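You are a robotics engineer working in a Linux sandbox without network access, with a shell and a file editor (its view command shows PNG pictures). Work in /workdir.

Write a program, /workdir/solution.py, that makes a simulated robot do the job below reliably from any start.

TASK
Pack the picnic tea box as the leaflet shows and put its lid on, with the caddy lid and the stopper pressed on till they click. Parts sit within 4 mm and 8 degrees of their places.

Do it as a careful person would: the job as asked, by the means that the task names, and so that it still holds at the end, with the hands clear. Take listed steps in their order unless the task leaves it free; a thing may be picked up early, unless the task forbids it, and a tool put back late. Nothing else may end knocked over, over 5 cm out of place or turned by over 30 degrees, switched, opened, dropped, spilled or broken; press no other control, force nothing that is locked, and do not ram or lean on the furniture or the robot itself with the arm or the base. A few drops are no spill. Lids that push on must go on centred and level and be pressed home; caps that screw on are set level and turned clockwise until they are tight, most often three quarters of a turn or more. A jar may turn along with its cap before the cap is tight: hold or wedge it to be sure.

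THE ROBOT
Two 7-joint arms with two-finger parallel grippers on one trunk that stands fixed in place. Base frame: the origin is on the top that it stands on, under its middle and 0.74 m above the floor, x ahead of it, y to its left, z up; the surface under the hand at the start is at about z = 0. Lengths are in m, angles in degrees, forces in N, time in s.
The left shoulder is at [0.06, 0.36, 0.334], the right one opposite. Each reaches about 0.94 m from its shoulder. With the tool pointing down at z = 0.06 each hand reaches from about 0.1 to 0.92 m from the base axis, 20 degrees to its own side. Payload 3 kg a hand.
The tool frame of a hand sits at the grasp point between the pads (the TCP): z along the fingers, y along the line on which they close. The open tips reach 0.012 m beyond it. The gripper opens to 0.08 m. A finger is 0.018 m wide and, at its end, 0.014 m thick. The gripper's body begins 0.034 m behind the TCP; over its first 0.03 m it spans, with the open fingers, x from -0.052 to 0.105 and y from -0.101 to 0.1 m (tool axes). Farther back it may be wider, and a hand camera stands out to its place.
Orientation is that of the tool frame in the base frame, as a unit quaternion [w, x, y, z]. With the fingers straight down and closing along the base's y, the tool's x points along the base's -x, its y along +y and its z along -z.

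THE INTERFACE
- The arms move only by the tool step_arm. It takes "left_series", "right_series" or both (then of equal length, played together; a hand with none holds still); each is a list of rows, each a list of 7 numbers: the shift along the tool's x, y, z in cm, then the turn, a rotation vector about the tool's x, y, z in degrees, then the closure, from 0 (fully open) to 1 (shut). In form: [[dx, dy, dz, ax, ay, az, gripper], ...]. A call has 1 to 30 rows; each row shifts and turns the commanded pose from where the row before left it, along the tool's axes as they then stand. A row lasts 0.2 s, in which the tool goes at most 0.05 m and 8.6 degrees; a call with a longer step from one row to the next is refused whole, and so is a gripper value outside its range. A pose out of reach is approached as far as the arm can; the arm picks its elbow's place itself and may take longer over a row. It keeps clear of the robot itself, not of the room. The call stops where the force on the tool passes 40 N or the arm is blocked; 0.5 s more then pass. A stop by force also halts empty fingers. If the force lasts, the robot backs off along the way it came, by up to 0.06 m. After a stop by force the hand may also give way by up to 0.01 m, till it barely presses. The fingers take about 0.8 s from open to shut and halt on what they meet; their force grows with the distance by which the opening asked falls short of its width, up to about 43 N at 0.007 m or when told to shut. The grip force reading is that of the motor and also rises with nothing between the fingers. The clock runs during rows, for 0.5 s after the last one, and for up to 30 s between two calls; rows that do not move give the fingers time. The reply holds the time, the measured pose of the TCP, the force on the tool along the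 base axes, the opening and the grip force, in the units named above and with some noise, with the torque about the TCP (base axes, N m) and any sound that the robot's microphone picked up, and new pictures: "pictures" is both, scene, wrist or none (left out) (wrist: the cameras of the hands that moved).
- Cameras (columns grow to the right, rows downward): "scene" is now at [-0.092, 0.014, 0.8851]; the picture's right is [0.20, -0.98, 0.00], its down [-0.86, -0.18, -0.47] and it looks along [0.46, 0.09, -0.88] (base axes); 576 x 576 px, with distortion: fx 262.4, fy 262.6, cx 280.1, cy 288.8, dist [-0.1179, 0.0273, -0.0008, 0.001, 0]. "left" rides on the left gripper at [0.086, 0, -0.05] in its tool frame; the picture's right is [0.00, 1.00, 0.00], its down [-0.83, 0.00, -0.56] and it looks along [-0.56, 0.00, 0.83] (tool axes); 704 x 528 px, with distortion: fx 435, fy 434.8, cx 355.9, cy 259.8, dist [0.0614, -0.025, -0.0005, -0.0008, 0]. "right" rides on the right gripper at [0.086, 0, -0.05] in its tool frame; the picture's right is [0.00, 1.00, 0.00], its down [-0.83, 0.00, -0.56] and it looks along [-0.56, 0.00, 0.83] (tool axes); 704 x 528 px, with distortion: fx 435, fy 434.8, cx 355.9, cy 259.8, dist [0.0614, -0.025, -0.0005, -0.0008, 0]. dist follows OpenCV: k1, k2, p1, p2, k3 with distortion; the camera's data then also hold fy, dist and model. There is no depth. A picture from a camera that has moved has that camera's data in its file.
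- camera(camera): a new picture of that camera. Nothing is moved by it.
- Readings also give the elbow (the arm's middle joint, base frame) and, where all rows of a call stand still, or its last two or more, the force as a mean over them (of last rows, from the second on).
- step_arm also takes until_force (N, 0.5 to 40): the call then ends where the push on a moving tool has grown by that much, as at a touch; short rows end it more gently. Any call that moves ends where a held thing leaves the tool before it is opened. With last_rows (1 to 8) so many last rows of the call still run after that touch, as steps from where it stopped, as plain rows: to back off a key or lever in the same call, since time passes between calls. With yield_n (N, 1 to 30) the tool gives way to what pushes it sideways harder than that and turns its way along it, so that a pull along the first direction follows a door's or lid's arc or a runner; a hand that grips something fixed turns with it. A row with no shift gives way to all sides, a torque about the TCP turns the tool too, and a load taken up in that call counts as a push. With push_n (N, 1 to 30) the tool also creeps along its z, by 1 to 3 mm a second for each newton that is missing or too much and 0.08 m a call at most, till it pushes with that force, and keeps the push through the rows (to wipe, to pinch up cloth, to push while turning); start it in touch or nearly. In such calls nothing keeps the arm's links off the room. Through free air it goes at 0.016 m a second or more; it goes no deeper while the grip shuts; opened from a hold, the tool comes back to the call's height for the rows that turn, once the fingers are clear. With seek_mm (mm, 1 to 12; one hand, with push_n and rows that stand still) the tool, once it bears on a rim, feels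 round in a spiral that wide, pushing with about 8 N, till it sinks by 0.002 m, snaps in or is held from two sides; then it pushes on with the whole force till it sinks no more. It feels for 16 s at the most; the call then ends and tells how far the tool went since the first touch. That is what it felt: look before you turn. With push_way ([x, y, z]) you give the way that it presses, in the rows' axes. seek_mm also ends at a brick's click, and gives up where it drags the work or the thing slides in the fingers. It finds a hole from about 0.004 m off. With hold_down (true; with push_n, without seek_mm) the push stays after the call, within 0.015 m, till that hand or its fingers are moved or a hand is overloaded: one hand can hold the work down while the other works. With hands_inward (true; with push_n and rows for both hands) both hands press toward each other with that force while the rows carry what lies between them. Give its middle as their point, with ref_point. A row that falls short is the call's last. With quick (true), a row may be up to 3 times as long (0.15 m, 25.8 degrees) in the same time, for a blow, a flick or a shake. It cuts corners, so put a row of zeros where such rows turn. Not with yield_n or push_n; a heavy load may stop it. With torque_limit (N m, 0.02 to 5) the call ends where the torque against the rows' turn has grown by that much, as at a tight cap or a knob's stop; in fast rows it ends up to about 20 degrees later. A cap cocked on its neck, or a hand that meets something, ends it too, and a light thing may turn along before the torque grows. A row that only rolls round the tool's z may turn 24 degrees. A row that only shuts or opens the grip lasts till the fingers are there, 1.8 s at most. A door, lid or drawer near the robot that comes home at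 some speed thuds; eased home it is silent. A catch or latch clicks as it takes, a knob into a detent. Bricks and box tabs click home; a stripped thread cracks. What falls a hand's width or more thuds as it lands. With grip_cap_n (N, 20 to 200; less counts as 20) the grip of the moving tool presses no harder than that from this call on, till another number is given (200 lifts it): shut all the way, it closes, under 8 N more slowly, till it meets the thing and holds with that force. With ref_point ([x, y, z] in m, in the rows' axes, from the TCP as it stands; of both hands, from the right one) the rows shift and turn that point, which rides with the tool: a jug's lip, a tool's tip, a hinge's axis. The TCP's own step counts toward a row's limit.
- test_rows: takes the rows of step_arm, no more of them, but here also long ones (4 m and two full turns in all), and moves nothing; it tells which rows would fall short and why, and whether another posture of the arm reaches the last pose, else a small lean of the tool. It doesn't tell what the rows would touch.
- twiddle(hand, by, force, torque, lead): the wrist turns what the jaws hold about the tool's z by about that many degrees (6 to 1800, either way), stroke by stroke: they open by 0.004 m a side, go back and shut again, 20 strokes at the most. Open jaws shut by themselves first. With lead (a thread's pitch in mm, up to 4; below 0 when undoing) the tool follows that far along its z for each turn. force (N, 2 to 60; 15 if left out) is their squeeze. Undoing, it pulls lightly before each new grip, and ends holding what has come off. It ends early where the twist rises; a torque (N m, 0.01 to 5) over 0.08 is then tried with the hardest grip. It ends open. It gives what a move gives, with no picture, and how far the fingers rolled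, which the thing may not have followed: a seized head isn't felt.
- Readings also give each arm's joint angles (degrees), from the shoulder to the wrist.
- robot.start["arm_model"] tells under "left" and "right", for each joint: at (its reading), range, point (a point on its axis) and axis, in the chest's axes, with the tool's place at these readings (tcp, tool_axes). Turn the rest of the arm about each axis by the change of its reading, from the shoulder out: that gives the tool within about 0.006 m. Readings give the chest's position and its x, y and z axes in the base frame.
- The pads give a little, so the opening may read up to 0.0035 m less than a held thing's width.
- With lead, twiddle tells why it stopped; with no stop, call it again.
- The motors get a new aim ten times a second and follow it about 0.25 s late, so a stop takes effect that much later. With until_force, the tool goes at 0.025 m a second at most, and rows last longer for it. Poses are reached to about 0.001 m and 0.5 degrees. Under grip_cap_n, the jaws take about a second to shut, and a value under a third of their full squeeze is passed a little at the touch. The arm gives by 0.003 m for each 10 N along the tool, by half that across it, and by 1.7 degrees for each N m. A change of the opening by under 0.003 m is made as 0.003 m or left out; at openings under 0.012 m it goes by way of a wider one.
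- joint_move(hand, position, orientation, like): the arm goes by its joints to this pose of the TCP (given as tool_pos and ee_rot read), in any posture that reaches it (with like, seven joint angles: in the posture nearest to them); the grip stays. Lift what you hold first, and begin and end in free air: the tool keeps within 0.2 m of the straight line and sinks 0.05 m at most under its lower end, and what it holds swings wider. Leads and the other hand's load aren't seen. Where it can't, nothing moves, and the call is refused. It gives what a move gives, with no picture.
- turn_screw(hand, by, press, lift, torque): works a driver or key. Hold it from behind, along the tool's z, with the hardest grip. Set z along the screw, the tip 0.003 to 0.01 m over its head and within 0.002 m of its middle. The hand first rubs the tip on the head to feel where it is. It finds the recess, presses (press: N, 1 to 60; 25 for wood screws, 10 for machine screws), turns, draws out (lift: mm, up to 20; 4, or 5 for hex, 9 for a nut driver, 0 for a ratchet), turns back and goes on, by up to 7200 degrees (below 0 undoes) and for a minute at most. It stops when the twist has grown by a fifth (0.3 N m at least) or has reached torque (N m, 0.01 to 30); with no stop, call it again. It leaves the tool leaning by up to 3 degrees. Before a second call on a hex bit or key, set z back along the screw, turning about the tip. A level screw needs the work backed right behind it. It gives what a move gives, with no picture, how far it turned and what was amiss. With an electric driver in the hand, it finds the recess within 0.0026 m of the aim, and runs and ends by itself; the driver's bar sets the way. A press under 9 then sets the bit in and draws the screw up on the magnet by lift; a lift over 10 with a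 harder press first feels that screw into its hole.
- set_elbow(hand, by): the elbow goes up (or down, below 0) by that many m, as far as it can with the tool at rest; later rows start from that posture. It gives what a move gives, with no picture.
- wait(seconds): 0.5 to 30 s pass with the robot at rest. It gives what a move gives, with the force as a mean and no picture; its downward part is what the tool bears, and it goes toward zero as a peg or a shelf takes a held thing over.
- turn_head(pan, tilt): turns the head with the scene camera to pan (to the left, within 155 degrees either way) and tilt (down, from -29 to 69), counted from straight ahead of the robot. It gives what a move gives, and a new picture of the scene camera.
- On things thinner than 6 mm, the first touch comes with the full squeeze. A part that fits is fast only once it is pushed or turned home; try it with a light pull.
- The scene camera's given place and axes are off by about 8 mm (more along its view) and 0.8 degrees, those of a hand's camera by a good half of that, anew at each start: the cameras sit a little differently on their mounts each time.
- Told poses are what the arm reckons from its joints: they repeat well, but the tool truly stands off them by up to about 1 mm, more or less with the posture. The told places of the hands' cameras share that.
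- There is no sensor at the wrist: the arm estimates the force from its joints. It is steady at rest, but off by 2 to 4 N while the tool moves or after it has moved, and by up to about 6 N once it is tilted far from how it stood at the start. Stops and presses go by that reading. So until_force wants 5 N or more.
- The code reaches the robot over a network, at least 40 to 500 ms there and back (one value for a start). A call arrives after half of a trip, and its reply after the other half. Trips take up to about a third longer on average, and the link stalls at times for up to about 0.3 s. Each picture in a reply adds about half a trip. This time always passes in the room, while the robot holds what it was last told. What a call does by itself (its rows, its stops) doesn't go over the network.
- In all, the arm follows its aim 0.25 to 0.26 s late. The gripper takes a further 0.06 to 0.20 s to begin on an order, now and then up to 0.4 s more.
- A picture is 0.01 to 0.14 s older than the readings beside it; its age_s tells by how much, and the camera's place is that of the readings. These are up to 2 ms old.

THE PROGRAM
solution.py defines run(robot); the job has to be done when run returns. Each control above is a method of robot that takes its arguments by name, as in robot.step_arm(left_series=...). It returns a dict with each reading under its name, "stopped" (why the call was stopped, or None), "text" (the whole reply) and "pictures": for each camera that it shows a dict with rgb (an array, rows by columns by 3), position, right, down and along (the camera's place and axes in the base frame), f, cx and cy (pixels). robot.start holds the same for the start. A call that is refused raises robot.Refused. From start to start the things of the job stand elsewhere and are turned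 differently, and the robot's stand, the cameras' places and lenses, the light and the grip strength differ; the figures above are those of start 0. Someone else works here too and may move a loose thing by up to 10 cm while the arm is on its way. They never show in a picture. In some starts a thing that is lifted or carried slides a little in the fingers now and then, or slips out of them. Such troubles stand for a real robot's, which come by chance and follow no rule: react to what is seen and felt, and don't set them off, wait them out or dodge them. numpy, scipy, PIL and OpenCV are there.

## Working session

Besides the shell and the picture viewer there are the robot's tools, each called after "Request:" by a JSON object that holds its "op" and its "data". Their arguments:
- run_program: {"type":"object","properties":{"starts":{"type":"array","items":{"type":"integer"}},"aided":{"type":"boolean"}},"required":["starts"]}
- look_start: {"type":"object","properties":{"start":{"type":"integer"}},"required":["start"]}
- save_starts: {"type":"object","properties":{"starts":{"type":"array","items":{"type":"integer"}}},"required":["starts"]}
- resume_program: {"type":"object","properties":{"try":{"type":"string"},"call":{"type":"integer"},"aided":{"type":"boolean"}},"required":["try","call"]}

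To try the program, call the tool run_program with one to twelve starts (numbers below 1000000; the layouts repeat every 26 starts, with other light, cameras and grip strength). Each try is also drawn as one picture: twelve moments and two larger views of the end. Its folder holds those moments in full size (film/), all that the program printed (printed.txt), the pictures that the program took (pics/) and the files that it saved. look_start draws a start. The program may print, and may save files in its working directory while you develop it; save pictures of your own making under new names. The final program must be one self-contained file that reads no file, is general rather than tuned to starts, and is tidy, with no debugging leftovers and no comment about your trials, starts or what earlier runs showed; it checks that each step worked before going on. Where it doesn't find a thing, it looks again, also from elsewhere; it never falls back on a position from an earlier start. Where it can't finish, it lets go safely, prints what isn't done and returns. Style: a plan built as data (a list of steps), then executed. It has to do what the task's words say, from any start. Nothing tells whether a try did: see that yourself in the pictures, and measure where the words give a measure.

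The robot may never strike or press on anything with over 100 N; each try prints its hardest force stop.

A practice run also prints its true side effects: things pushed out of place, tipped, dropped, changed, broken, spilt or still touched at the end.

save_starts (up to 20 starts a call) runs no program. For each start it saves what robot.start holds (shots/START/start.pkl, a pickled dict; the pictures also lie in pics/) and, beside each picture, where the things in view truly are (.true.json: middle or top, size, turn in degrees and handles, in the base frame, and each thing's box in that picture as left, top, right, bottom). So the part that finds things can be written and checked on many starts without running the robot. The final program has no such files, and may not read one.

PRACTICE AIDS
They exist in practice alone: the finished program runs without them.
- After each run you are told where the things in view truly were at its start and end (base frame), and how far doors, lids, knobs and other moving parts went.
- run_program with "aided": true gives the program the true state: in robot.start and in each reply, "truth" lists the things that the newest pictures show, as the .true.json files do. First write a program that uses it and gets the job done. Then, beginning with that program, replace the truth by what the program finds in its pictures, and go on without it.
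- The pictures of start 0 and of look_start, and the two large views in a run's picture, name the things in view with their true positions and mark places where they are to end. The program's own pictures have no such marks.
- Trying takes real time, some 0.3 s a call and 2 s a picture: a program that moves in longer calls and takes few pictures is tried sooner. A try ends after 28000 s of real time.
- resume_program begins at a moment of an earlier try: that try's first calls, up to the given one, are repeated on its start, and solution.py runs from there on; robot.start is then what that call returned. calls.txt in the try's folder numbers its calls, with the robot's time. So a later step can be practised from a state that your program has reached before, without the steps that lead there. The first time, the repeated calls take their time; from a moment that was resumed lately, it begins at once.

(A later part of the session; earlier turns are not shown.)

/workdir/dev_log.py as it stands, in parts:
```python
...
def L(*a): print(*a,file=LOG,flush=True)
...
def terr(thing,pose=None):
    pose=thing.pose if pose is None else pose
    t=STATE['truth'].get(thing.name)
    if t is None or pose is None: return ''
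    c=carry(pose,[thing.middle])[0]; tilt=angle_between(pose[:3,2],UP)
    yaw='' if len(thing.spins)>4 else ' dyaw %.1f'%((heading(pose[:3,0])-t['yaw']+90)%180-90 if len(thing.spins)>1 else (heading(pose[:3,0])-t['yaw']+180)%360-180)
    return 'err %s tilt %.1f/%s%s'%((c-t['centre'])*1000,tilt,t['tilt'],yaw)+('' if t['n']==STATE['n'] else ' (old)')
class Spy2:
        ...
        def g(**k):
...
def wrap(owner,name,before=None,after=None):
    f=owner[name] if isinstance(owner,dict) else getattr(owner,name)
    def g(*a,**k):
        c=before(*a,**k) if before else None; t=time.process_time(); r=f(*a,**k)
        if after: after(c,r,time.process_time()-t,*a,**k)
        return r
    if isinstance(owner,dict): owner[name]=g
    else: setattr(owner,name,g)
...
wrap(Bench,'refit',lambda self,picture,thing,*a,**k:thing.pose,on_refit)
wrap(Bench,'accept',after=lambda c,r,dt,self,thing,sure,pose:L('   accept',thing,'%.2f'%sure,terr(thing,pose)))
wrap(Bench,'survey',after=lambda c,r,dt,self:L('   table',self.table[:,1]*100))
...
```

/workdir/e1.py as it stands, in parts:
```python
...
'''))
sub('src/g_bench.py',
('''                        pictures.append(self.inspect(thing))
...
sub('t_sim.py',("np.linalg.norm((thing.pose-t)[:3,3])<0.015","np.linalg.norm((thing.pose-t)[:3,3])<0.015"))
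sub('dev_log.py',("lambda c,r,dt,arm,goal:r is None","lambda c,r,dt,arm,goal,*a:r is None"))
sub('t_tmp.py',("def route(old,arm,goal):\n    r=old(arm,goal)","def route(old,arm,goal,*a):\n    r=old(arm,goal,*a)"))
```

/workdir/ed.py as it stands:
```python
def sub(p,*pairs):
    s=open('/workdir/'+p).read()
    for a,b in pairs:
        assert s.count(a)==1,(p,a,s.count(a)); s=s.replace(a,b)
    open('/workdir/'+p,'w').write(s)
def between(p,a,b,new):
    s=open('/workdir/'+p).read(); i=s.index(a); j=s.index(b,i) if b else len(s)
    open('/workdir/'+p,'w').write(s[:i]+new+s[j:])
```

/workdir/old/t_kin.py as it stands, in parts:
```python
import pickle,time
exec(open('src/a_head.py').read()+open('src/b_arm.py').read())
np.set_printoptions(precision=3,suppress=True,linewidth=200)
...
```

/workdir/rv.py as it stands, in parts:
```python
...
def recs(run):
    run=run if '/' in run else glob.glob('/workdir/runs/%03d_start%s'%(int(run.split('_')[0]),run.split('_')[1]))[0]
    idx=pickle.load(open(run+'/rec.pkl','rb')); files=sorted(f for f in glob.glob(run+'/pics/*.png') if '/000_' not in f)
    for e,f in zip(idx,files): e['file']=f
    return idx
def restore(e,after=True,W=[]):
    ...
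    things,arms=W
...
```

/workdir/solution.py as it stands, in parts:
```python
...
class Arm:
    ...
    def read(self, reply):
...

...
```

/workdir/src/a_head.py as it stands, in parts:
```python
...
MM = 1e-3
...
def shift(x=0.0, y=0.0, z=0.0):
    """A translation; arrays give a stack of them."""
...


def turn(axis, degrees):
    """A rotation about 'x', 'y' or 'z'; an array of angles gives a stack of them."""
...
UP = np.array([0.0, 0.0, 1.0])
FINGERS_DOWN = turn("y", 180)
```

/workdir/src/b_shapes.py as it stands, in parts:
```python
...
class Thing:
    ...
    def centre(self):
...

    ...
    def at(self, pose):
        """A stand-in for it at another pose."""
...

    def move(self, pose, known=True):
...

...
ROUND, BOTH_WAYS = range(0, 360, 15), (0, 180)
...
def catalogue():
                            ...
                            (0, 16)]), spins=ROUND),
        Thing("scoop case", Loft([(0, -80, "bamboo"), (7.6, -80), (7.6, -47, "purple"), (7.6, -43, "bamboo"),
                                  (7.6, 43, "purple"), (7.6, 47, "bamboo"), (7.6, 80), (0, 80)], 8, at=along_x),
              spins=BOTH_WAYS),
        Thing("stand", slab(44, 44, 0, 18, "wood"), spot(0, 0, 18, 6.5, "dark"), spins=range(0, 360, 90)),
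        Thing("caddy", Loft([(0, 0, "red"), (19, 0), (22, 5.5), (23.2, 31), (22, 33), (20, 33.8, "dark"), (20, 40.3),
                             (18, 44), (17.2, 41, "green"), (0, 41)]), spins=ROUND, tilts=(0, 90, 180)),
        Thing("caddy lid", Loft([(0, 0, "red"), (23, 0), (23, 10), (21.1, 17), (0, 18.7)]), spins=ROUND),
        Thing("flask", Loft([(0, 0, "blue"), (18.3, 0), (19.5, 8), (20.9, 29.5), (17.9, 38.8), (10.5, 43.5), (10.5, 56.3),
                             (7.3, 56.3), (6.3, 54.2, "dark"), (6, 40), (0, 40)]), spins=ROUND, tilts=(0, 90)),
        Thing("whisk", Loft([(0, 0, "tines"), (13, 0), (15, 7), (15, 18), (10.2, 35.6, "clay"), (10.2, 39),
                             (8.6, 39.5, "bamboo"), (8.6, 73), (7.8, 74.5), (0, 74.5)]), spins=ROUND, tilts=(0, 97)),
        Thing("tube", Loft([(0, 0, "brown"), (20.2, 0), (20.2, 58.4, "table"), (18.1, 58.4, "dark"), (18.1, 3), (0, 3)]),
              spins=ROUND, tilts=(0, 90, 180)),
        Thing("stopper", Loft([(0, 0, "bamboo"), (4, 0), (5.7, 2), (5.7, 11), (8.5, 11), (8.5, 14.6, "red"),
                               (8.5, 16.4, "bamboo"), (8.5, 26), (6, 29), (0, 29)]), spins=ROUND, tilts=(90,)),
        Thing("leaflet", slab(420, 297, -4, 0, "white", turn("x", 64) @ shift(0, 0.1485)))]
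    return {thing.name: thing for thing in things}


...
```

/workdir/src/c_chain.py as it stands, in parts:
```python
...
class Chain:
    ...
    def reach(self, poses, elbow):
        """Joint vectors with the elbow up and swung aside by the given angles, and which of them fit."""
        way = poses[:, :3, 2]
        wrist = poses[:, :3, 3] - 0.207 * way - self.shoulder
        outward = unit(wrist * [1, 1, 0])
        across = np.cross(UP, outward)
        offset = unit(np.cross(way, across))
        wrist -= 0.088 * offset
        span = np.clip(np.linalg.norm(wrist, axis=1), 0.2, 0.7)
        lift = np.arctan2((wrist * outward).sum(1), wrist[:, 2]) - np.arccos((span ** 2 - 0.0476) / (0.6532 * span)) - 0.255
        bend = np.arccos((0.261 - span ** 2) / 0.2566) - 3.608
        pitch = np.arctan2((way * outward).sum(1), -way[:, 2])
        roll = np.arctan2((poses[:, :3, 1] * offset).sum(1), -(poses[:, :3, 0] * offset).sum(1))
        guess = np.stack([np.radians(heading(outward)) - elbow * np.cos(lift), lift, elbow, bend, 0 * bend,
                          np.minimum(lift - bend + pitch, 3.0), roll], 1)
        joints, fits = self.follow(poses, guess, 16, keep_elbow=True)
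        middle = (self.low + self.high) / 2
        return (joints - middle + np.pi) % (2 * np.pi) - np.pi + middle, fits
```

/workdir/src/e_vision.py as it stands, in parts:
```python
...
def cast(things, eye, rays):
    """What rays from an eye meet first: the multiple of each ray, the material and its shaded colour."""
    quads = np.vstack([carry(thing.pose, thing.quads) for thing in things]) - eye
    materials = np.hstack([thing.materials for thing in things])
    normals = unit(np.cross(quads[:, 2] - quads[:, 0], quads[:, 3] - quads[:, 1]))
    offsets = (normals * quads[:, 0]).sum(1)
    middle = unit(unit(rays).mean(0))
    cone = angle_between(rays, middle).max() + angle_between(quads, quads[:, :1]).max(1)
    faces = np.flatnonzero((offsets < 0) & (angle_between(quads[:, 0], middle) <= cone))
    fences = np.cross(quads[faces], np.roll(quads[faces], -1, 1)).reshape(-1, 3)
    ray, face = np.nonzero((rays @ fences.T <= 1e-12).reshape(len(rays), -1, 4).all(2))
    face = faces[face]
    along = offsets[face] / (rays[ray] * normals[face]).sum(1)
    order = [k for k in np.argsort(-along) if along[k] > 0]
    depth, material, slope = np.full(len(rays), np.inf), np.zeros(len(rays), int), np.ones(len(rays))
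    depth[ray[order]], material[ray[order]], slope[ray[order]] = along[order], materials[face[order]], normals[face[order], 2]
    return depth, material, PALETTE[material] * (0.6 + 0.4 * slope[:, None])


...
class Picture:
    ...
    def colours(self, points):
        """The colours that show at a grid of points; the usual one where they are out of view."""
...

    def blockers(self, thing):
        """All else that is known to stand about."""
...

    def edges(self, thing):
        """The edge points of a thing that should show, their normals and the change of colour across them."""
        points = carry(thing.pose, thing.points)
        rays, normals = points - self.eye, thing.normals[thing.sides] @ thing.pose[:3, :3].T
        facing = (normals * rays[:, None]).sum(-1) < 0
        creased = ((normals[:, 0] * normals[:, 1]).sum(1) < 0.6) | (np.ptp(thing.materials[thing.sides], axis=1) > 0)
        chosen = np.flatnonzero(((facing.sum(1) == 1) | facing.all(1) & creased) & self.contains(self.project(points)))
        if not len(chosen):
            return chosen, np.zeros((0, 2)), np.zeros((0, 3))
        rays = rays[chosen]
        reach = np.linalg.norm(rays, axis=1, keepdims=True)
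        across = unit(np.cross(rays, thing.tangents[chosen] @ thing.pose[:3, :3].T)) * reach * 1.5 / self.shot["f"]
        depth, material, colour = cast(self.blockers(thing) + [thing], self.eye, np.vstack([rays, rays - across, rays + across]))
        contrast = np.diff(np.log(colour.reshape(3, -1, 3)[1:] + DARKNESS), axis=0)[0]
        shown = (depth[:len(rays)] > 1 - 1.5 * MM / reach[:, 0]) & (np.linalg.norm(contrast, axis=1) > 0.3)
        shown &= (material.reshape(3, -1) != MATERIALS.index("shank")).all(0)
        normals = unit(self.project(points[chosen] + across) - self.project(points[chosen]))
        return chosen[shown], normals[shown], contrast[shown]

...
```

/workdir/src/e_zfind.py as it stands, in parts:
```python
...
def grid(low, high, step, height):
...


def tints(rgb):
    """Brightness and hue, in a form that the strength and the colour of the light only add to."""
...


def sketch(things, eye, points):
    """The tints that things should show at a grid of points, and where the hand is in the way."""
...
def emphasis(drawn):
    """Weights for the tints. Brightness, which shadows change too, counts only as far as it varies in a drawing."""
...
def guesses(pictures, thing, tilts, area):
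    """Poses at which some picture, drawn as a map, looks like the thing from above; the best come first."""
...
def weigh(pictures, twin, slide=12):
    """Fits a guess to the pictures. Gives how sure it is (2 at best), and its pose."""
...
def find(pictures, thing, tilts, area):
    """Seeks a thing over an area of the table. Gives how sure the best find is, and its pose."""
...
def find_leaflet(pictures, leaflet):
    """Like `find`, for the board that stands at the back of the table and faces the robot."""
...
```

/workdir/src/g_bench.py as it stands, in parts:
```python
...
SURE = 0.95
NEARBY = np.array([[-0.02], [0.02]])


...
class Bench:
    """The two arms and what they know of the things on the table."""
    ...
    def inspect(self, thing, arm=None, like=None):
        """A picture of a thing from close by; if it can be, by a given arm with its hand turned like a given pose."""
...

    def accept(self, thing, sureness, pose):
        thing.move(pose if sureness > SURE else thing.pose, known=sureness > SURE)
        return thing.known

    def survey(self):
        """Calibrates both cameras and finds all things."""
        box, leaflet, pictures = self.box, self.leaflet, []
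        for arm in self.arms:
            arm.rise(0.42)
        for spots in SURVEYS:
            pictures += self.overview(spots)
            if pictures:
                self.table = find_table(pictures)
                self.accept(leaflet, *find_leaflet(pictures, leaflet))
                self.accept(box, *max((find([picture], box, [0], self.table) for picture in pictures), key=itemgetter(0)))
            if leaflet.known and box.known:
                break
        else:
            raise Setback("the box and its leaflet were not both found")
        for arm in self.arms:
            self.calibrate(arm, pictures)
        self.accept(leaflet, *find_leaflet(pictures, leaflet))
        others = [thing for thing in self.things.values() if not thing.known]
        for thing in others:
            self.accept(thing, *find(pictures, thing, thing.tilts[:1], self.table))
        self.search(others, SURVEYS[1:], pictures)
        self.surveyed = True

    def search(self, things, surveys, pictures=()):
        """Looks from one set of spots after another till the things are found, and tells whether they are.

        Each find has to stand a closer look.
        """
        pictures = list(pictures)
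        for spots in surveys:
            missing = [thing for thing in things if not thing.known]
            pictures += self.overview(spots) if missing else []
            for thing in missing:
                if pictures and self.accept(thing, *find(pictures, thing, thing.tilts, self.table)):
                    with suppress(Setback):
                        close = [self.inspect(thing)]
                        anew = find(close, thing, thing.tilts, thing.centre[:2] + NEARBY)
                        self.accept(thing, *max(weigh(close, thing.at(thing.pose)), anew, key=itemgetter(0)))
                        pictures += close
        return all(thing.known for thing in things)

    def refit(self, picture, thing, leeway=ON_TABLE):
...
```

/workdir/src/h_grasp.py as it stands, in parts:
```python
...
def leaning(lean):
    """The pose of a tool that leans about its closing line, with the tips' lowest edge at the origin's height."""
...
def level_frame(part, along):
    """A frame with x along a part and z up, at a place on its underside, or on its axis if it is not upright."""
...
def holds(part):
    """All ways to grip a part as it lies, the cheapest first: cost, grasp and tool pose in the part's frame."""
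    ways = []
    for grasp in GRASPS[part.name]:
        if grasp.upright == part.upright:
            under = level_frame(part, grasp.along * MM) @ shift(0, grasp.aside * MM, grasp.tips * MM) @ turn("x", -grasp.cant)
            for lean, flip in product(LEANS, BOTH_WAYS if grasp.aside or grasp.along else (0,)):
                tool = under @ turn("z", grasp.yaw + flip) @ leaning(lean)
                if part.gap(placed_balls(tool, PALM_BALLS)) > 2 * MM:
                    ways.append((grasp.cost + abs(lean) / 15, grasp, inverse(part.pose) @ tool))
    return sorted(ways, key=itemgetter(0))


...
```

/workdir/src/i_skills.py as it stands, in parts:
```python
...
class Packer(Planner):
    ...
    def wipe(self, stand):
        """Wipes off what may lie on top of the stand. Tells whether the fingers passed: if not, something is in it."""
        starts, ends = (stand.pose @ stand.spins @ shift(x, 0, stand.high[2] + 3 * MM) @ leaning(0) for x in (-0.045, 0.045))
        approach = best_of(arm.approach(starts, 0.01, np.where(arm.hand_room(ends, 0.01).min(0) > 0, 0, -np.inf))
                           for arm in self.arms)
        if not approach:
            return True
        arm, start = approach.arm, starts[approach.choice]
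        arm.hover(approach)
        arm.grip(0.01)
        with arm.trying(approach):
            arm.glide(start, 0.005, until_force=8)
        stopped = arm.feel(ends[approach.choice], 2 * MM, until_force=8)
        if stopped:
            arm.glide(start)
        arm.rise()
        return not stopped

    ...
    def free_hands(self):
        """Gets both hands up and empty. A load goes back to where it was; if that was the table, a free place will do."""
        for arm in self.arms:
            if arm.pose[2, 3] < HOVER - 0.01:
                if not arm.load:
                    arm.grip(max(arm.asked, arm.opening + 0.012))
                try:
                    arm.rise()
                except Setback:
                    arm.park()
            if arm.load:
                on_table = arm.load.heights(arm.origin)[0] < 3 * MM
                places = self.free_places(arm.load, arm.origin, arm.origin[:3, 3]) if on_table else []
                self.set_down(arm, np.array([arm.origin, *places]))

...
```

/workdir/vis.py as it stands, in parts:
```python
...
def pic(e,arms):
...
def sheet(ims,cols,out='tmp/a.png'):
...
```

View /workdir/tmp/a.png

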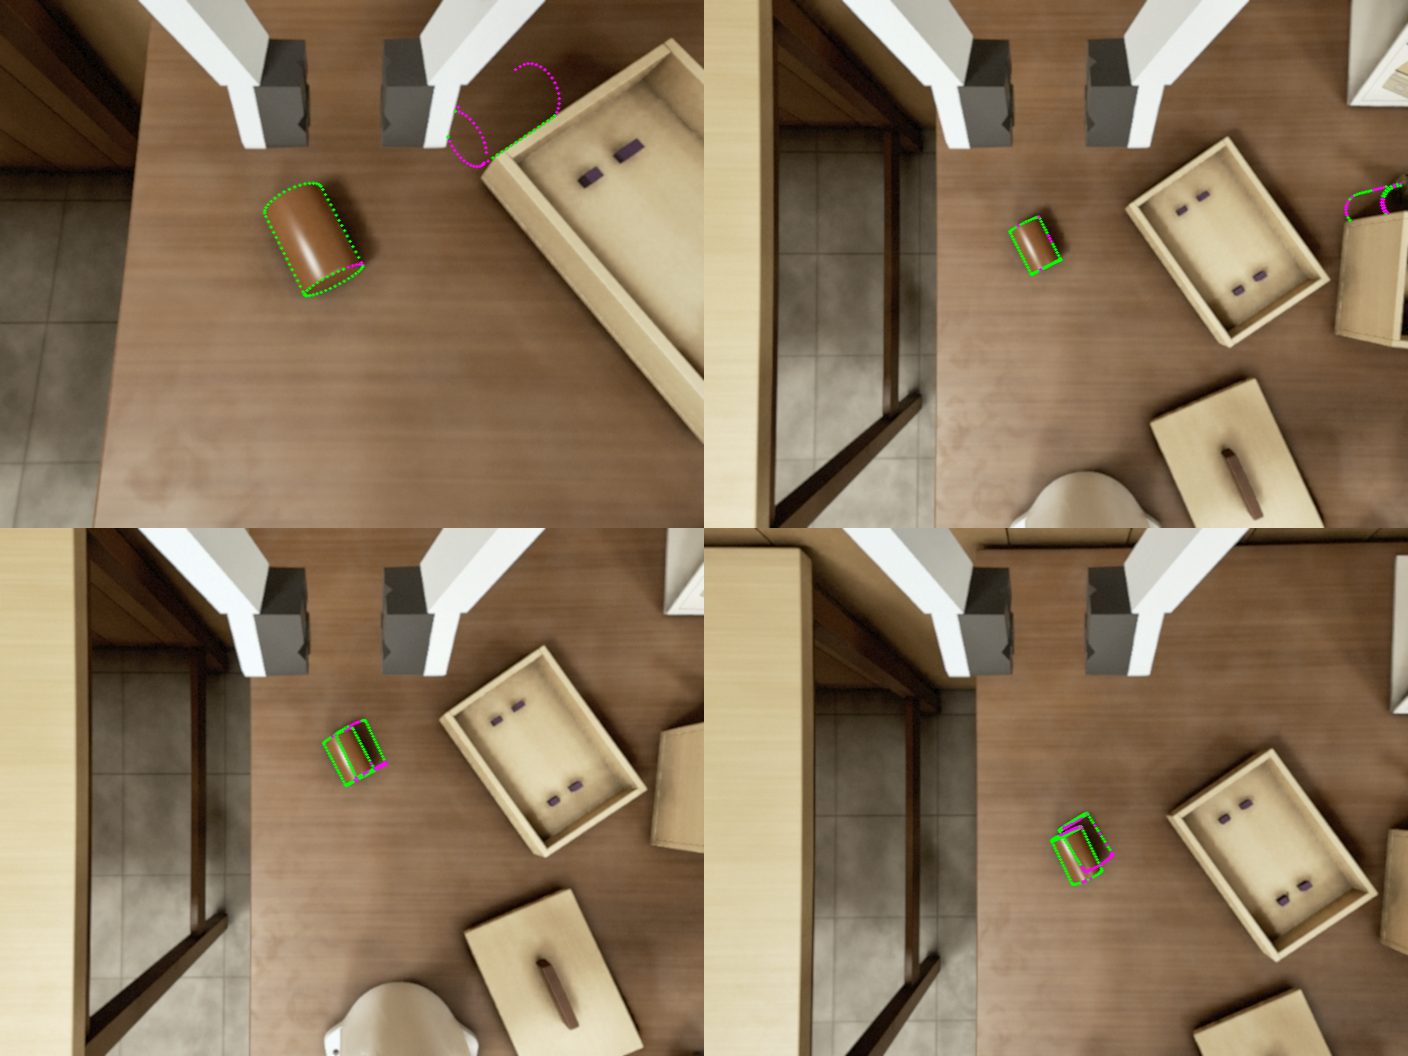

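```bash
cd /workdir && python - <<'E'
from ed import *
sub('src/g_bench.py',('''NEARBY = np.array([[-0.02], [0.02]])
''',''),
('''            for thing in missing:
                if pictures and self.accept(thing, *find(pictures, thing, thing.tilts, self.table)):
                    with suppress(Setback):
                        close = [self.inspect(thing)]
                        anew = find(close, thing, thing.tilts, thing.centre[:2] + NEARBY)
                        self.accept(thing, *max(weigh(close, thing.at(thing.pose)), anew, key=itemgetter(0)))
                        pictures += close
        return all(thing.known for thing in things)
''','''            for thing in missing if pictures else []:
                last = thing.pose
                areas = [self.table] if last is None else [self.table, self.around(thing, 0.12)]
                if self.accept(thing, *(find(pictures, thing, thing.tilts, area) for area in areas)):
                    with suppress(Setback):
                        close = [self.inspect(thing)]
                        pictures += close
                        anew = find(close, thing, thing.tilts, self.around(thing, 0.02))
                        if not self.accept(thing, weigh(close, thing.at(thing.pose)), anew):
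                            thing.move(last, known=False)
        return all(thing.known for thing in things)
'''),
('''    def accept(self, thing, sureness, pose):
        thing.move(pose if sureness > SURE else thing.pose, known=sureness > SURE)
        return thing.known
''','''    def around(self, thing, reach):
        """The area of the table around a thing."""
        return np.clip(thing.centre[:2] + [[-reach], [reach]], *self.table)

    @staticmethod
    def accept(thing, *finds):
        """Takes the surest of some finds for a thing's pose if it is sure enough, and tells whether it was."""
        sureness, pose = max(finds, key=itemgetter(0))
        thing.move(pose if sureness > SURE else thing.pose, known=sureness > SURE)
        return thing.known
'''),
('''                self.accept(leaflet, *find_leaflet(pictures, leaflet))
                self.accept(box, *max((find([picture], box, [0], self.table) for picture in pictures), key=itemgetter(0)))
''','''                self.accept(leaflet, find_leaflet(pictures, leaflet))
                self.accept(box, *(find([picture], box, [0], self.table) for picture in pictures))
'''),
('''        self.accept(leaflet, *find_leaflet(pictures, leaflet))
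        others''','''        self.accept(leaflet, find_leaflet(pictures, leaflet))
        others'''),
('''self.accept(thing, *find(pictures, thing, thing.tilts[:1], self.table))''','''self.accept(thing, find(pictures, thing, thing.tilts[:1], self.table))'''))
sub('dev_log.py',('''wrap(Bench,'accept',after=lambda c,r,dt,self,thing,sure,pose:L('   accept',thing,'%.2f'%sure,terr(thing,pose)))''',
'''_accept=Bench.accept
def accept(thing,*finds):
    r=_accept(thing,*finds); sure,pose=max(finds,key=itemgetter(0)); L('   accept',thing,'%.2f'%sure,terr(thing,pose)); return r
Bench.accept=staticmethod(accept)'''))
E
cat > t_tube5.py <<'E'
from rv import *
R=recs('21_53'); N={e['n']:e for e in R}
for n in [int(a) for a in sys.argv[1:]]:
    things,p=restore(N[n],False); t=things['tube']
    for c in ([0.413,0.423],[0.46,0.35],[0.35,0.45]):
        A=np.clip(np.array(c)+[[-0.12],[0.12]],[0,-0.77],[0.74,0.47]); t0=time.time()
        s,P=find([p],t,t.tilts,A); print(n,c,'%.2f'%s,t.at(P).centre*1000,P[2,2].round(),'%.1fs'%(time.time()-t0))
E
OMP_NUM_THREADS=1 python t_tube5.py 76 82 104 110; grep -n "accept\|NEARBY" t_sim.py fake.py
```

```text
76 [0.413, 0.423] 0.59 [499.21 298.79  20.2 ] 0.0 1.3s
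76 [0.46, 0.35] 0.59 [418.45 406.59  29.2 ] 1.0 1.4s
76 [0.35, 0.45] 1.17 [413.38 421.97  20.2 ] 0.0 1.5s
82 [0.413, 0.423] 1.01 [421.79 409.14  20.2 ] 0.0 1.9s
82 [0.46, 0.35] 1.01 [421.62 409.02  20.2 ] 0.0 2.0s
82 [0.35, 0.45] 1.01 [421.62 409.02  20.2 ] 0.0 1.7s
104 [0.413, 0.423] 1.02 [421.24 408.61  20.2 ] 0.0 1.4s
104 [0.46, 0.35] 1.01 [421.33 408.67  20.2 ] 0.0 1.9s
104 [0.35, 0.45] 1.01 [421.33 408.67  20.2 ] 0.0 2.0s
110 [0.413, 0.423] 1.05 [413.15 421.94  20.2 ] 0.0 2.0s
110 [0.46, 0.35] 0.91 [428.92 411.    20.2 ] 0.0 2.1s
110 [0.35, 0.45] 0.91 [428.92 411.    20.2 ] 0.0 2.0s
```

```bash
cd /workdir && cat > t_tube6.py <<'E'
from rv import *
R=recs('21_53'); N={e['n']:e for e in R}; ims=[]
for n in (76,82,104):
    things,p=restore(N[n],False); t=things['tube']
    pose=shift(0.413,0.423,0.0202)@turn('z',27)@turn('y',90)@shift(z=-0.029); tw=t.at(pose)
    pts=grid((0.35,0.36),(0.47,0.49),0.0005,0.03); T=tints(p.colours(pts)); print(np.median(T,(0,1))); T-=np.median(T,(0,1))
    drawn,_=sketch([tw],p.eye,pts); drawn-=np.median(drawn,(0,1)); print(emphasis(drawn))
    for A in (T,drawn):
        for k in range(3): ims.append(cv2.cvtColor(np.clip(128+A[...,k]*(120 if k==0 else 300),0,255).astype(np.uint8),cv2.COLOR_GRAY2BGR))
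    G=guesses([p],t,t.tilts,np.array([[0.3,0.3],[0.53,0.47]]))
    print([(k,(t.at(P).centre[:2]*1000).round().astype(int).tolist(),int(P[2,2].round())) for k,(P,_) in enumerate(G[:24])])
sheet(ims,6)
E
OMP_NUM_THREADS=1 python t_tube6.py
```

```text
[3.9  0.33 0.39]
[0.33 1.   1.  ]
[(0, [509, 404], 0), (1, [509, 404], 0), (2, [494, 402], -1), (3, [517, 437], 1), (4, [507, 404], 0), (5, [507, 404], 0), (6, [512, 404], 0), (7, [512, 404], 0), (8, [504, 297], 0), (9, [504, 297], 0), (10, [502, 302], 0), (11, [502, 302], 0), (12, [512, 402], 0), (13, [512, 402], 0), (14, [419, 402], 1), (15, [504, 404], 0), (16, [504, 404], 0), (17, [507, 402], 0), (18, [507, 402], 0), (19, [412, 422], 0), (20, [412, 422], 0), (21, [424, 417], 0), (22, [424, 417], 0), (23, [484, 314], -1)]
[4.   0.31 0.35]
[0.23 1.   1.  ]
[(0, [424, 409], 0), (1, [424, 409], 0), (2, [429, 404], 1), (3, [424, 412], 0), (4, [424, 412], 0), (5, [502, 314], 0), (6, [502, 314], 0), (7, [512, 279], 0), (8, [512, 279], 0), (9, [502, 312], 0), (10, [502, 312], 0), (11, [504, 312], 0), (12, [504, 312], 0), (13, [502, 484], 0), (14, [502, 484], 0), (15, [499, 314], 0), (16, [499, 314], 0), (17, [509, 489], 0), (18, [509, 489], 0), (19, [507, 484], -1), (20, [432, 412], -1), (21, [504, 492], 0), (22, [504, 492], 0), (23, [507, 312], 0)]
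[4.   0.31 0.37]
[0.24 1.   1.  ]
[(0, [424, 409], 0), (1, [424, 409], 0), (2, [427, 404], 1), (3, [424, 412], 0), (4, [424, 412], 0), (5, [492, 304], 0), (6, [492, 304], 0), (7, [509, 284], 0), (8, [509, 284], 0), (9, [429, 412], -1), (10, [489, 497], 0), (11, [489, 497], 0), (12, [487, 502], -1), (13, [487, 302], 1), (14, [437, 404], 0), (15, [437, 404], 0), (16, [484, 309], -1), (17, [487, 322], 0), (18, [487, 322], 0), (19, [432, 404], 0), (20, [432, 404], 0), (21, [557, 404], 0), (22, [557, 404], 0), (23, [487, 344], 0)]
```

View /workdir/tmp/a.png

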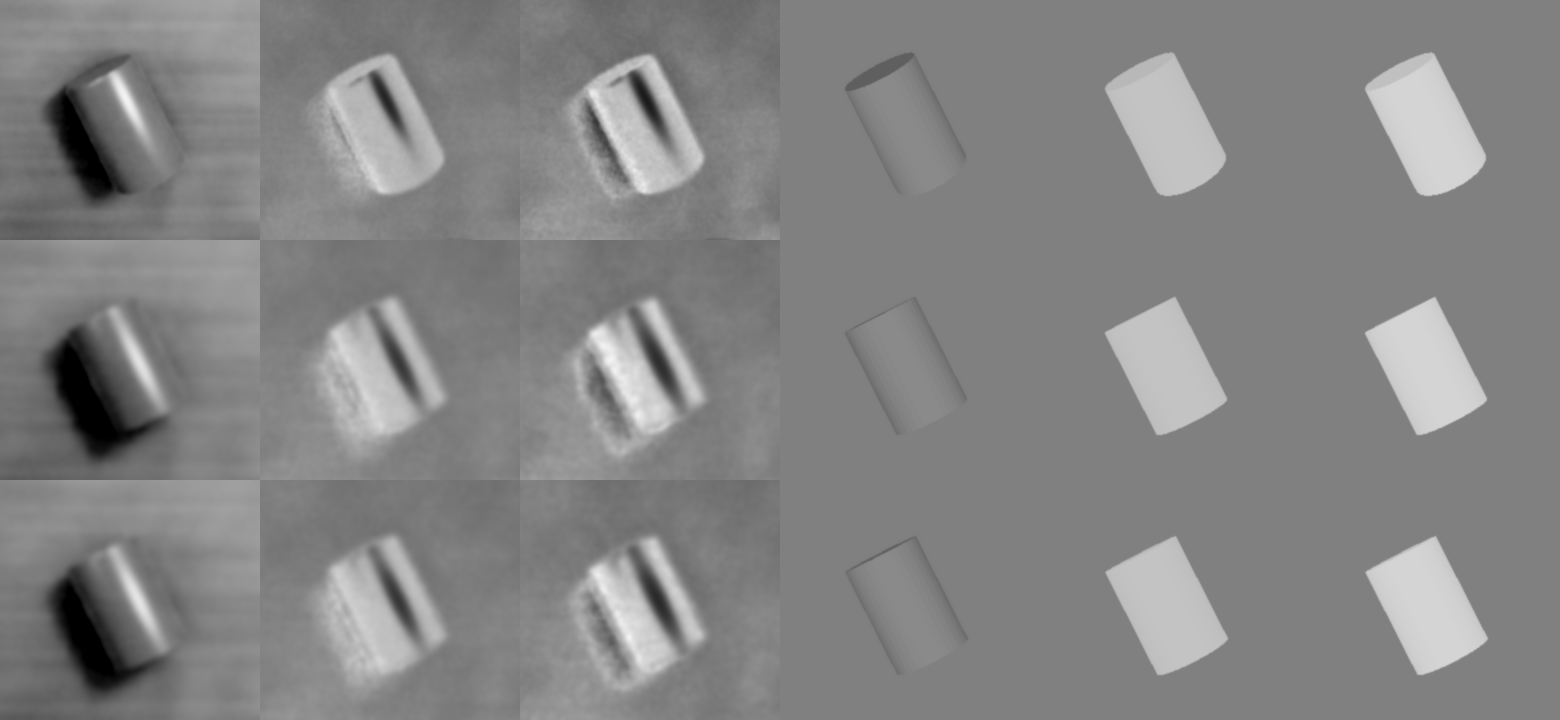

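```bash
cd /workdir && cat > t_tube5.py <<'E'
from rv import *
R=recs('21_53'); N={e['n']:e for e in R}
for n in [76,79]+[e['n'] for e in R if e['step']=='survey' and e['n']>300][-3:]:
    things,p=restore(N[n],False); t=things['tube']
    for c in ([0.4218,0.409],[0.429,0.411]):
        A=np.clip(np.array(c)+[[-0.02],[0.02]],[0,-0.77],[0.74,0.47]); t0=time.time()
        s,P=find([p],t,t.tilts,A); print(n,c,'%.2f'%s,t.at(P).centre*1000,P[2,2].round(),'%.1fs'%(time.time()-t0))
E
OMP_NUM_THREADS=1 python t_tube5.py; cat > t_tube7.py <<'E'
from rv import *
# survey: the tube sought with the bigger things known
for d in sorted(glob.glob('runs/01[79]_start*'))[int(sys.argv[1])::2]:
    R=recs('./'+d); late=[e for e in R if e['step']=='bowl'][0]
    things,p=restore(late,False); arms=restore.__defaults__[1][1]
    for h in arms: arms[h].mount=[e for e in R if e['hand']==h][-1]['mount']
    ps=[pic(e,arms) for e in R[:4]]; t=things['tube']; A=np.array([[0,-0.75],[0.74,0.7]]); things['stopper'].known=False
    s,P=find(ps,t,t.tilts[:1],A); g=t.at(None); g.name='ghost'; s2,P2=find(ps,g,t.tilts[:1],A); s3,P3=find(ps,g,t.tilts,A)
    print(d[5:],'%.2f/%.0f'%(s,np.linalg.norm((P-t.pose)[:3,3])*1000),'false %.2f'%s2,(P2[:2,3]*1000).round(),'%.2f'%s3,(P3[:2,3]*1000).round(),flush=True)
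E
export OMP_NUM_THREADS=1; python t_tube7.py 0 > tmp/o1.txt & python t_tube7.py 1; wait; cat tmp/o1.txt
```

```text
76 [0.4218, 0.409] 1.16 [413.42 421.94  20.2 ] 0.0 1.8s
76 [0.429, 0.411] 1.16 [413.41 421.95  20.2 ] 0.0 2.0s
79 [0.4218, 0.409] 1.08 [413.58 422.33  20.2 ] 0.0 2.1s
79 [0.429, 0.411] 1.10 [413.61 422.31  20.2 ] 0.0 2.0s
302 [0.4218, 0.409] 1.06 [413.01 422.49  20.2 ] 0.0 2.0s
302 [0.429, 0.411] 1.11 [413.03 422.4   20.2 ] 0.0 1.9s
305 [0.4218, 0.409] 1.10 [413.12 422.34  20.2 ] 0.0 1.9s
305 [0.429, 0.411] 1.10 [413.11 422.34  20.2 ] 0.0 2.0s
017_start11 1.57/0 false 0.92 [501.  18.] 0.92 [501.  18.]
017_start15 1.77/0 false 0.95 [ 280. -396.] 0.95 [ 280. -396.]
017_start2 1.42/0 false 0.86 [220. 151.] 0.86 [220. 151.]
017_start23 1.45/0 false 0.88 [380.  -3.] 0.88 [380.  -3.]
017_start25 1.58/0 false 1.05 [290. 149.] 1.05 [290. 149.]
017_start8 1.63/0 false 0.85 [489.  34.] 0.85 [489.  34.]
019_start30 1.53/0 false 1.06 [ 210. -724.] 1.06 [ 210. -724.]
019_start32 1.62/0 false 0.96 [ 210. -725.] 0.92 [ 417. -209.]
019_start35 1.25/0 false 0.87 [531. -89.] 0.87 [531. -89.]
019_start38 1.29/0 false 0.81 [546. -15.] 0.81 [546. -15.]
019_start40 1.57/0 false 0.91 [ 188. -651.] 0.91 [ 188. -651.]
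019_start49 1.48/0 false 0.90 [380.  -3.] 0.90 [380.  -3.]
017_start1 1.54/0 false 0.89 [ 344. -345.] 0.89 [ 344. -345.]
017_start14 1.55/0 false 0.93 [ 188. -651.] 0.93 [ 188. -651.]
017_start19 1.53/0 false 0.85 [ 345. -269.] 0.85 [ 345. -269.]
017_start21 1.43/0 false 0.90 [ 306. -249.] 0.90 [ 306. -249.]
017_start24 1.64/0 false 0.97 [ 209. -725.] 0.87 [ 486. -129.]
017_start26 1.63/0 false 0.98 [ 208. -725.] 0.98 [ 208. -725.]
019_start29 1.46/0 false 0.81 [103. 700.] 0.81 [103. 700.]
019_start31 1.52/0 false 0.85 [ 505. -202.] 0.85 [ 505. -202.]
019_start33 1.52/0 false 0.85 [121. 617.] 0.80 [ 168. -221.]
019_start36 1.49/0 false 0.98 [ 262. -158.] 0.98 [ 262. -158.]
019_start39 1.55/0 false 0.92 [ 230. -236.] 0.92 [ 230. -236.]
019_start42 1.45/0 false 0.97 [ 210. -724.] 0.97 [ 210. -724.]
```

```bash
cd /workdir && python build.py && awk 'length>120{print FILENAME":"FNR": "length}' src/*.py; python - <<'E'
import ast,re,collections
src=open('solution.py').read(); tree=ast.parse(src)
words=collections.Counter(re.findall(r'[A-Za-z_]\w*',src))
defs=set()
for n in ast.walk(tree):
    if isinstance(n,(ast.FunctionDef,ast.ClassDef)): defs.add(n.name)
    if isinstance(n,ast.Name) and isinstance(n.ctx,ast.Store): defs.add(n.id)
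    if isinstance(n,ast.Attribute) and isinstance(n.ctx,ast.Store): defs.add(n.attr)
    if isinstance(n,ast.alias): defs.add(n.asname or n.name)
    if isinstance(n,ast.arg): defs.add(n.arg)
print([d for d in defs if words[d]<2]); print(len(src.split('\n')),len(src))
print(re.findall(r'\n\n\n\n+.*',src))
E
cat build.py
```

```text
src/b_shapes.py:175: 122
src/b_shapes.py:179: 121
src/c_chain.py:112: 124
src/e_vision.py:34: 126
src/e_vision.py:101: 129
src/h_grasp.py:65: 126
src/i_skills.py:204: 125
src/i_skills.py:278: 122
['run', 'FINGERS_DOWN', '__str__']
1638 81599
['\n\n\n\n# ---------------------------------------------------------------- the things and their shapes', '\n\n\n\n# ---------------------------------------------------------------- seeing']
import sys,glob
parts=sorted(glob.glob('/workdir/src/*.py'))
def source(extra=(),upto='z'):
    return ''.join(open(p).read() for p in parts if p.split('/')[-1][0]<=upto)+''.join('\n\n'+open('/workdir/'+e).read() for e in extra)
if __name__=='__main__':
    open('/workdir/solution.py','w').write(source(sys.argv[1:]))
```

```bash
cd /workdir && python - <<'E'
from ed import *
import re
sub('src/a_head.py',('FINGERS_DOWN = turn("y", 180)\n',''))
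sub('src/b_shapes.py',
('''(17.9, 38.8), (10.5, 43.5), (10.5, 56.3),
                             (7.3, 56.3), (6.3, 54.2, "dark"), (6, 40), (0, 40)]), spins=ROUND, tilts=(0, 90)),''',
'''(17.9, 38.8), (10.5, 43.5),
                             (10.5, 56.3), (7.3, 56.3), (6.3, 54.2, "dark"), (6, 40), (0, 40)]),
              spins=ROUND, tilts=(0, 90)),'''),
('''(18.1, 58.4, "dark"), (18.1, 3), (0, 3)]),
              spins=ROUND, tilts=(0, 90, 180)),''','''(18.1, 58.4, "dark"), (18.1, 3),
                            (0, 3)]), spins=ROUND, tilts=(0, 90, 180)),'''))
sub('src/c_chain.py',('''        lift = np.arctan2((wrist * outward).sum(1), wrist[:, 2]) - np.arccos((span ** 2 - 0.0476) / (0.6532 * span)) - 0.255
''','''        slant = np.arctan2((wrist * outward).sum(1), wrist[:, 2])
        lift = slant - np.arccos((span ** 2 - 0.0476) / (0.6532 * span)) - 0.255
'''),('''        span = np.clip(np.linalg.norm(wrist, axis=1), 0.2, 0.7)
''','''        span = np.clip(np.linalg.norm(wrist, axis=1), 0.2, 0.7)  # The first guess solves shoulder, elbow and wrist.
'''))
sub('src/e_vision.py',('''    depth[ray[order]], material[ray[order]], slope[ray[order]] = along[order], materials[face[order]], normals[face[order], 2]
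''','''    ray, face = ray[order], face[order]
    depth[ray], material[ray], slope[ray] = along[order], materials[face], normals[face, 2]
'''),('''        depth, material, colour = cast(self.blockers(thing) + [thing], self.eye, np.vstack([rays, rays - across, rays + across]))
''','''        fan = np.vstack([rays, rays - across, rays + across])
        depth, material, colour = cast(self.blockers(thing) + [thing], self.eye, fan)
'''))
sub('src/h_grasp.py',('''            under = level_frame(part, grasp.along * MM) @ shift(0, grasp.aside * MM, grasp.tips * MM) @ turn("x", -grasp.cant)
''','''            under = level_frame(part, grasp.along * MM) @ shift(0, grasp.aside * MM, grasp.tips * MM)
'''),('tool = under @ turn("z", grasp.yaw + flip)','tool = under @ turn("x", -grasp.cant) @ turn("z", grasp.yaw + flip)'))
sub('src/i_skills.py',('''        starts, ends = (stand.pose @ stand.spins @ shift(x, 0, stand.high[2] + 3 * MM) @ leaning(0) for x in (-0.045, 0.045))
''','''        tops = stand.pose @ stand.spins @ shift(z=stand.high[2] + 3 * MM)
        starts, ends = (tops @ shift(x) @ leaning(0) for x in (-0.045, 0.045))
'''),('''"""Gets both hands up and empty. A load goes back to where it was; if that was the table, a free place will do."""''',
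'''"""Gets both hands up and empty. A load goes back to where it was; on the table, any free place will do."""'''))
import glob
for f in sorted(glob.glob('src/*.py')):
    s=open(f).read().strip('\n')+'\n'
    open(f,'w').write(s if f.endswith('a_head.py') else '\n\n'+s)
E
grep -n FINGERS_DOWN *.py src/*.py | grep -v solution | head; python build.py && awk 'length>120{print FILENAME":"FNR": "length}' src/*.py; python -c "
import re;s=open('solution.py').read();print(re.findall(r'\n\n\n\n+.*',s), re.findall(r'[^\n]\n\n# ----.*',s))"; cat t_sim.py | head -30
```

```text
ex6.py:29:        return shift(*point)@turn('z',np.array(yaw,float))@turn('y',-pitch)@FINGERS_DOWN@turn('y',-34.24)@shift(0,0,-d)@turn('z',90)@inverse(LENS)
ex6.py:46:        poses=shift(c[0],c[1],top+0.045)@turn('z',Y)@shift(0,side)@turn('y',Ln)@FINGERS_DOWN
[] []
"""kinematic dry run of the whole program: t_sim.py [v] [slip=p] layout[:seed] ..."""
import build,sys,time,traceback; G={}; exec(build.source(['dev_truth.py']),G); globals().update(G)
from fake import Fake
from data import *
np.set_printoptions(precision=2,suppress=True,linewidth=220)
STANDS=pickle.load(open('tmp/stands.pkl','rb')); W={}; OUT=[]
def say(*a): OUT.append(' '.join(map(str,a)))
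class Sim(Fake):
    def __init__(s,i): super().__init__(i,G); s.q={h:s.ch[h].joints(np.array(s.start[h+'_joint angles'])) for h in s.ch}; s.width=0; s.st.update(stopped=None,text=''); s.nj=0; s.worst={}
    def set(s,h,q): s.q[h]=q; return dict(super().set(h,q),stopped=None)
    def gaps(s,h,Q):
        arm=W[h]; tools=arm.chain.tool(Q); fing=placed_balls(tools,finger_balls(s.st[h+'_grip_width'])); palm=placed_balls(tools,PALM_BALLS); links=arm.chain.balls(Q)
        far=np.concatenate([links[:,23:],palm,fing],1); whole=np.concatenate([links,palm,fing],1)
        feet=[s.ch[k].foot for k in s.ch]
        return dict(other=gap_between(whole,arm.other.body_balls(s.q[arm.other.name])),self=gap_between(far,links[:,:9]),pole=gap_to(FIX,whole[:,9:]),
          foot=np.minimum(gap_to(feet,far[:,:-8])-0.027,gap_to(feet,fing)-0.02),joint=arm.chain.slack(Q)/1000),far
    def watch(s,h,far):
        arm=W[h]
        for t in arm.obstacles():
            if t.name in('foot','mast','pole') or t is W.get('target'): continue
            g=t.gap(far).min()
            if g<-0.0025 and g<s.worst.get(t.name,0)-0.001: s.worst[t.name]=g; say('HIT',t.name,'%.0f'%(g*1000))
    def joint_move(s,hand,position,orientation,like):
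        q=s.ch[hand].joints(np.array(like)); g,far=s.gaps(hand,np.linspace(s.q[hand],q,14)[1:]); s.nj+=1
        if g['other'].min()<0.062 or g['self'].min()<0.02 or g['pole'].min()<0.02: say('ref'); raise s.Refused('no way')
        s.watch(hand,far); rep=s.set(hand,q)
        if W[hand].load and rng.random()<SLIP/6: return s.slip(hand,rep)
        return rep
    def slip(s,h,rep):
        part=W[h].load; p=W['p']
```

```bash
cd /workdir && grep -n "search\|find\b\|def survey\|Bench\.\|Packer\." t_sim.py | head -20; timeout 500 ./simall "MOVES=3 SLIP=0.12" 0 5 9 13; mkdir -p bak/v22 && cp src/*.py bak/v22/ && python build.py dev_truth.py dev_log.py
```

```text
53:def fake_find(pictures,thing,*a): return 1.5,noisy(W['T'][thing.name])
58:G.update(find=fake_find,weigh=lambda p,t:(0.5,t.pose),find_leaflet=fake_find,fit=fake_fit,support=lambda p,t:(0.9-0.1*(t.pose[:3,0]@W['T'][t.name][:3,0]<0),100),likeness=lambda p,t:0.3,find_table=lambda p:W['table'],print=lambda s:say('<'+str(s)+'>'))
 0:0 ok |bol r2 |cay l0 |cad r0 |tue r0 SLIP tube [ 0.49 -0.19] tilt 0 <tube slipped> r0 |whk r0 |flk l30 down r0 |str l24 l0 |try l0 |sce <unreach scoop case> l20 |lid l38 [129 moves, 56s]
 5:0 ok |bol l2 |cay r10 |cad r10 |tue l0 |whk r20 |flk l10 |str r24 r0 |try l0 |sce r0 |lid r0 [118 moves, 30s]
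 9:0 ok |bol l2 |cay l0 |cad l0 |tue l0 |whk r30 |flk r0 |str r0 down r24 r0 |try r0 |sce r0 |lid r0 [79 moves, 32s]
13:0 ok |bol l30 down r2 |cay r0 |cad r0 |tue l0 |whk l0 |flk r38 down l10 |str r0 down r24 r0 |try r0 |sce r0 |lid r0 [117 moves, 53s]
```

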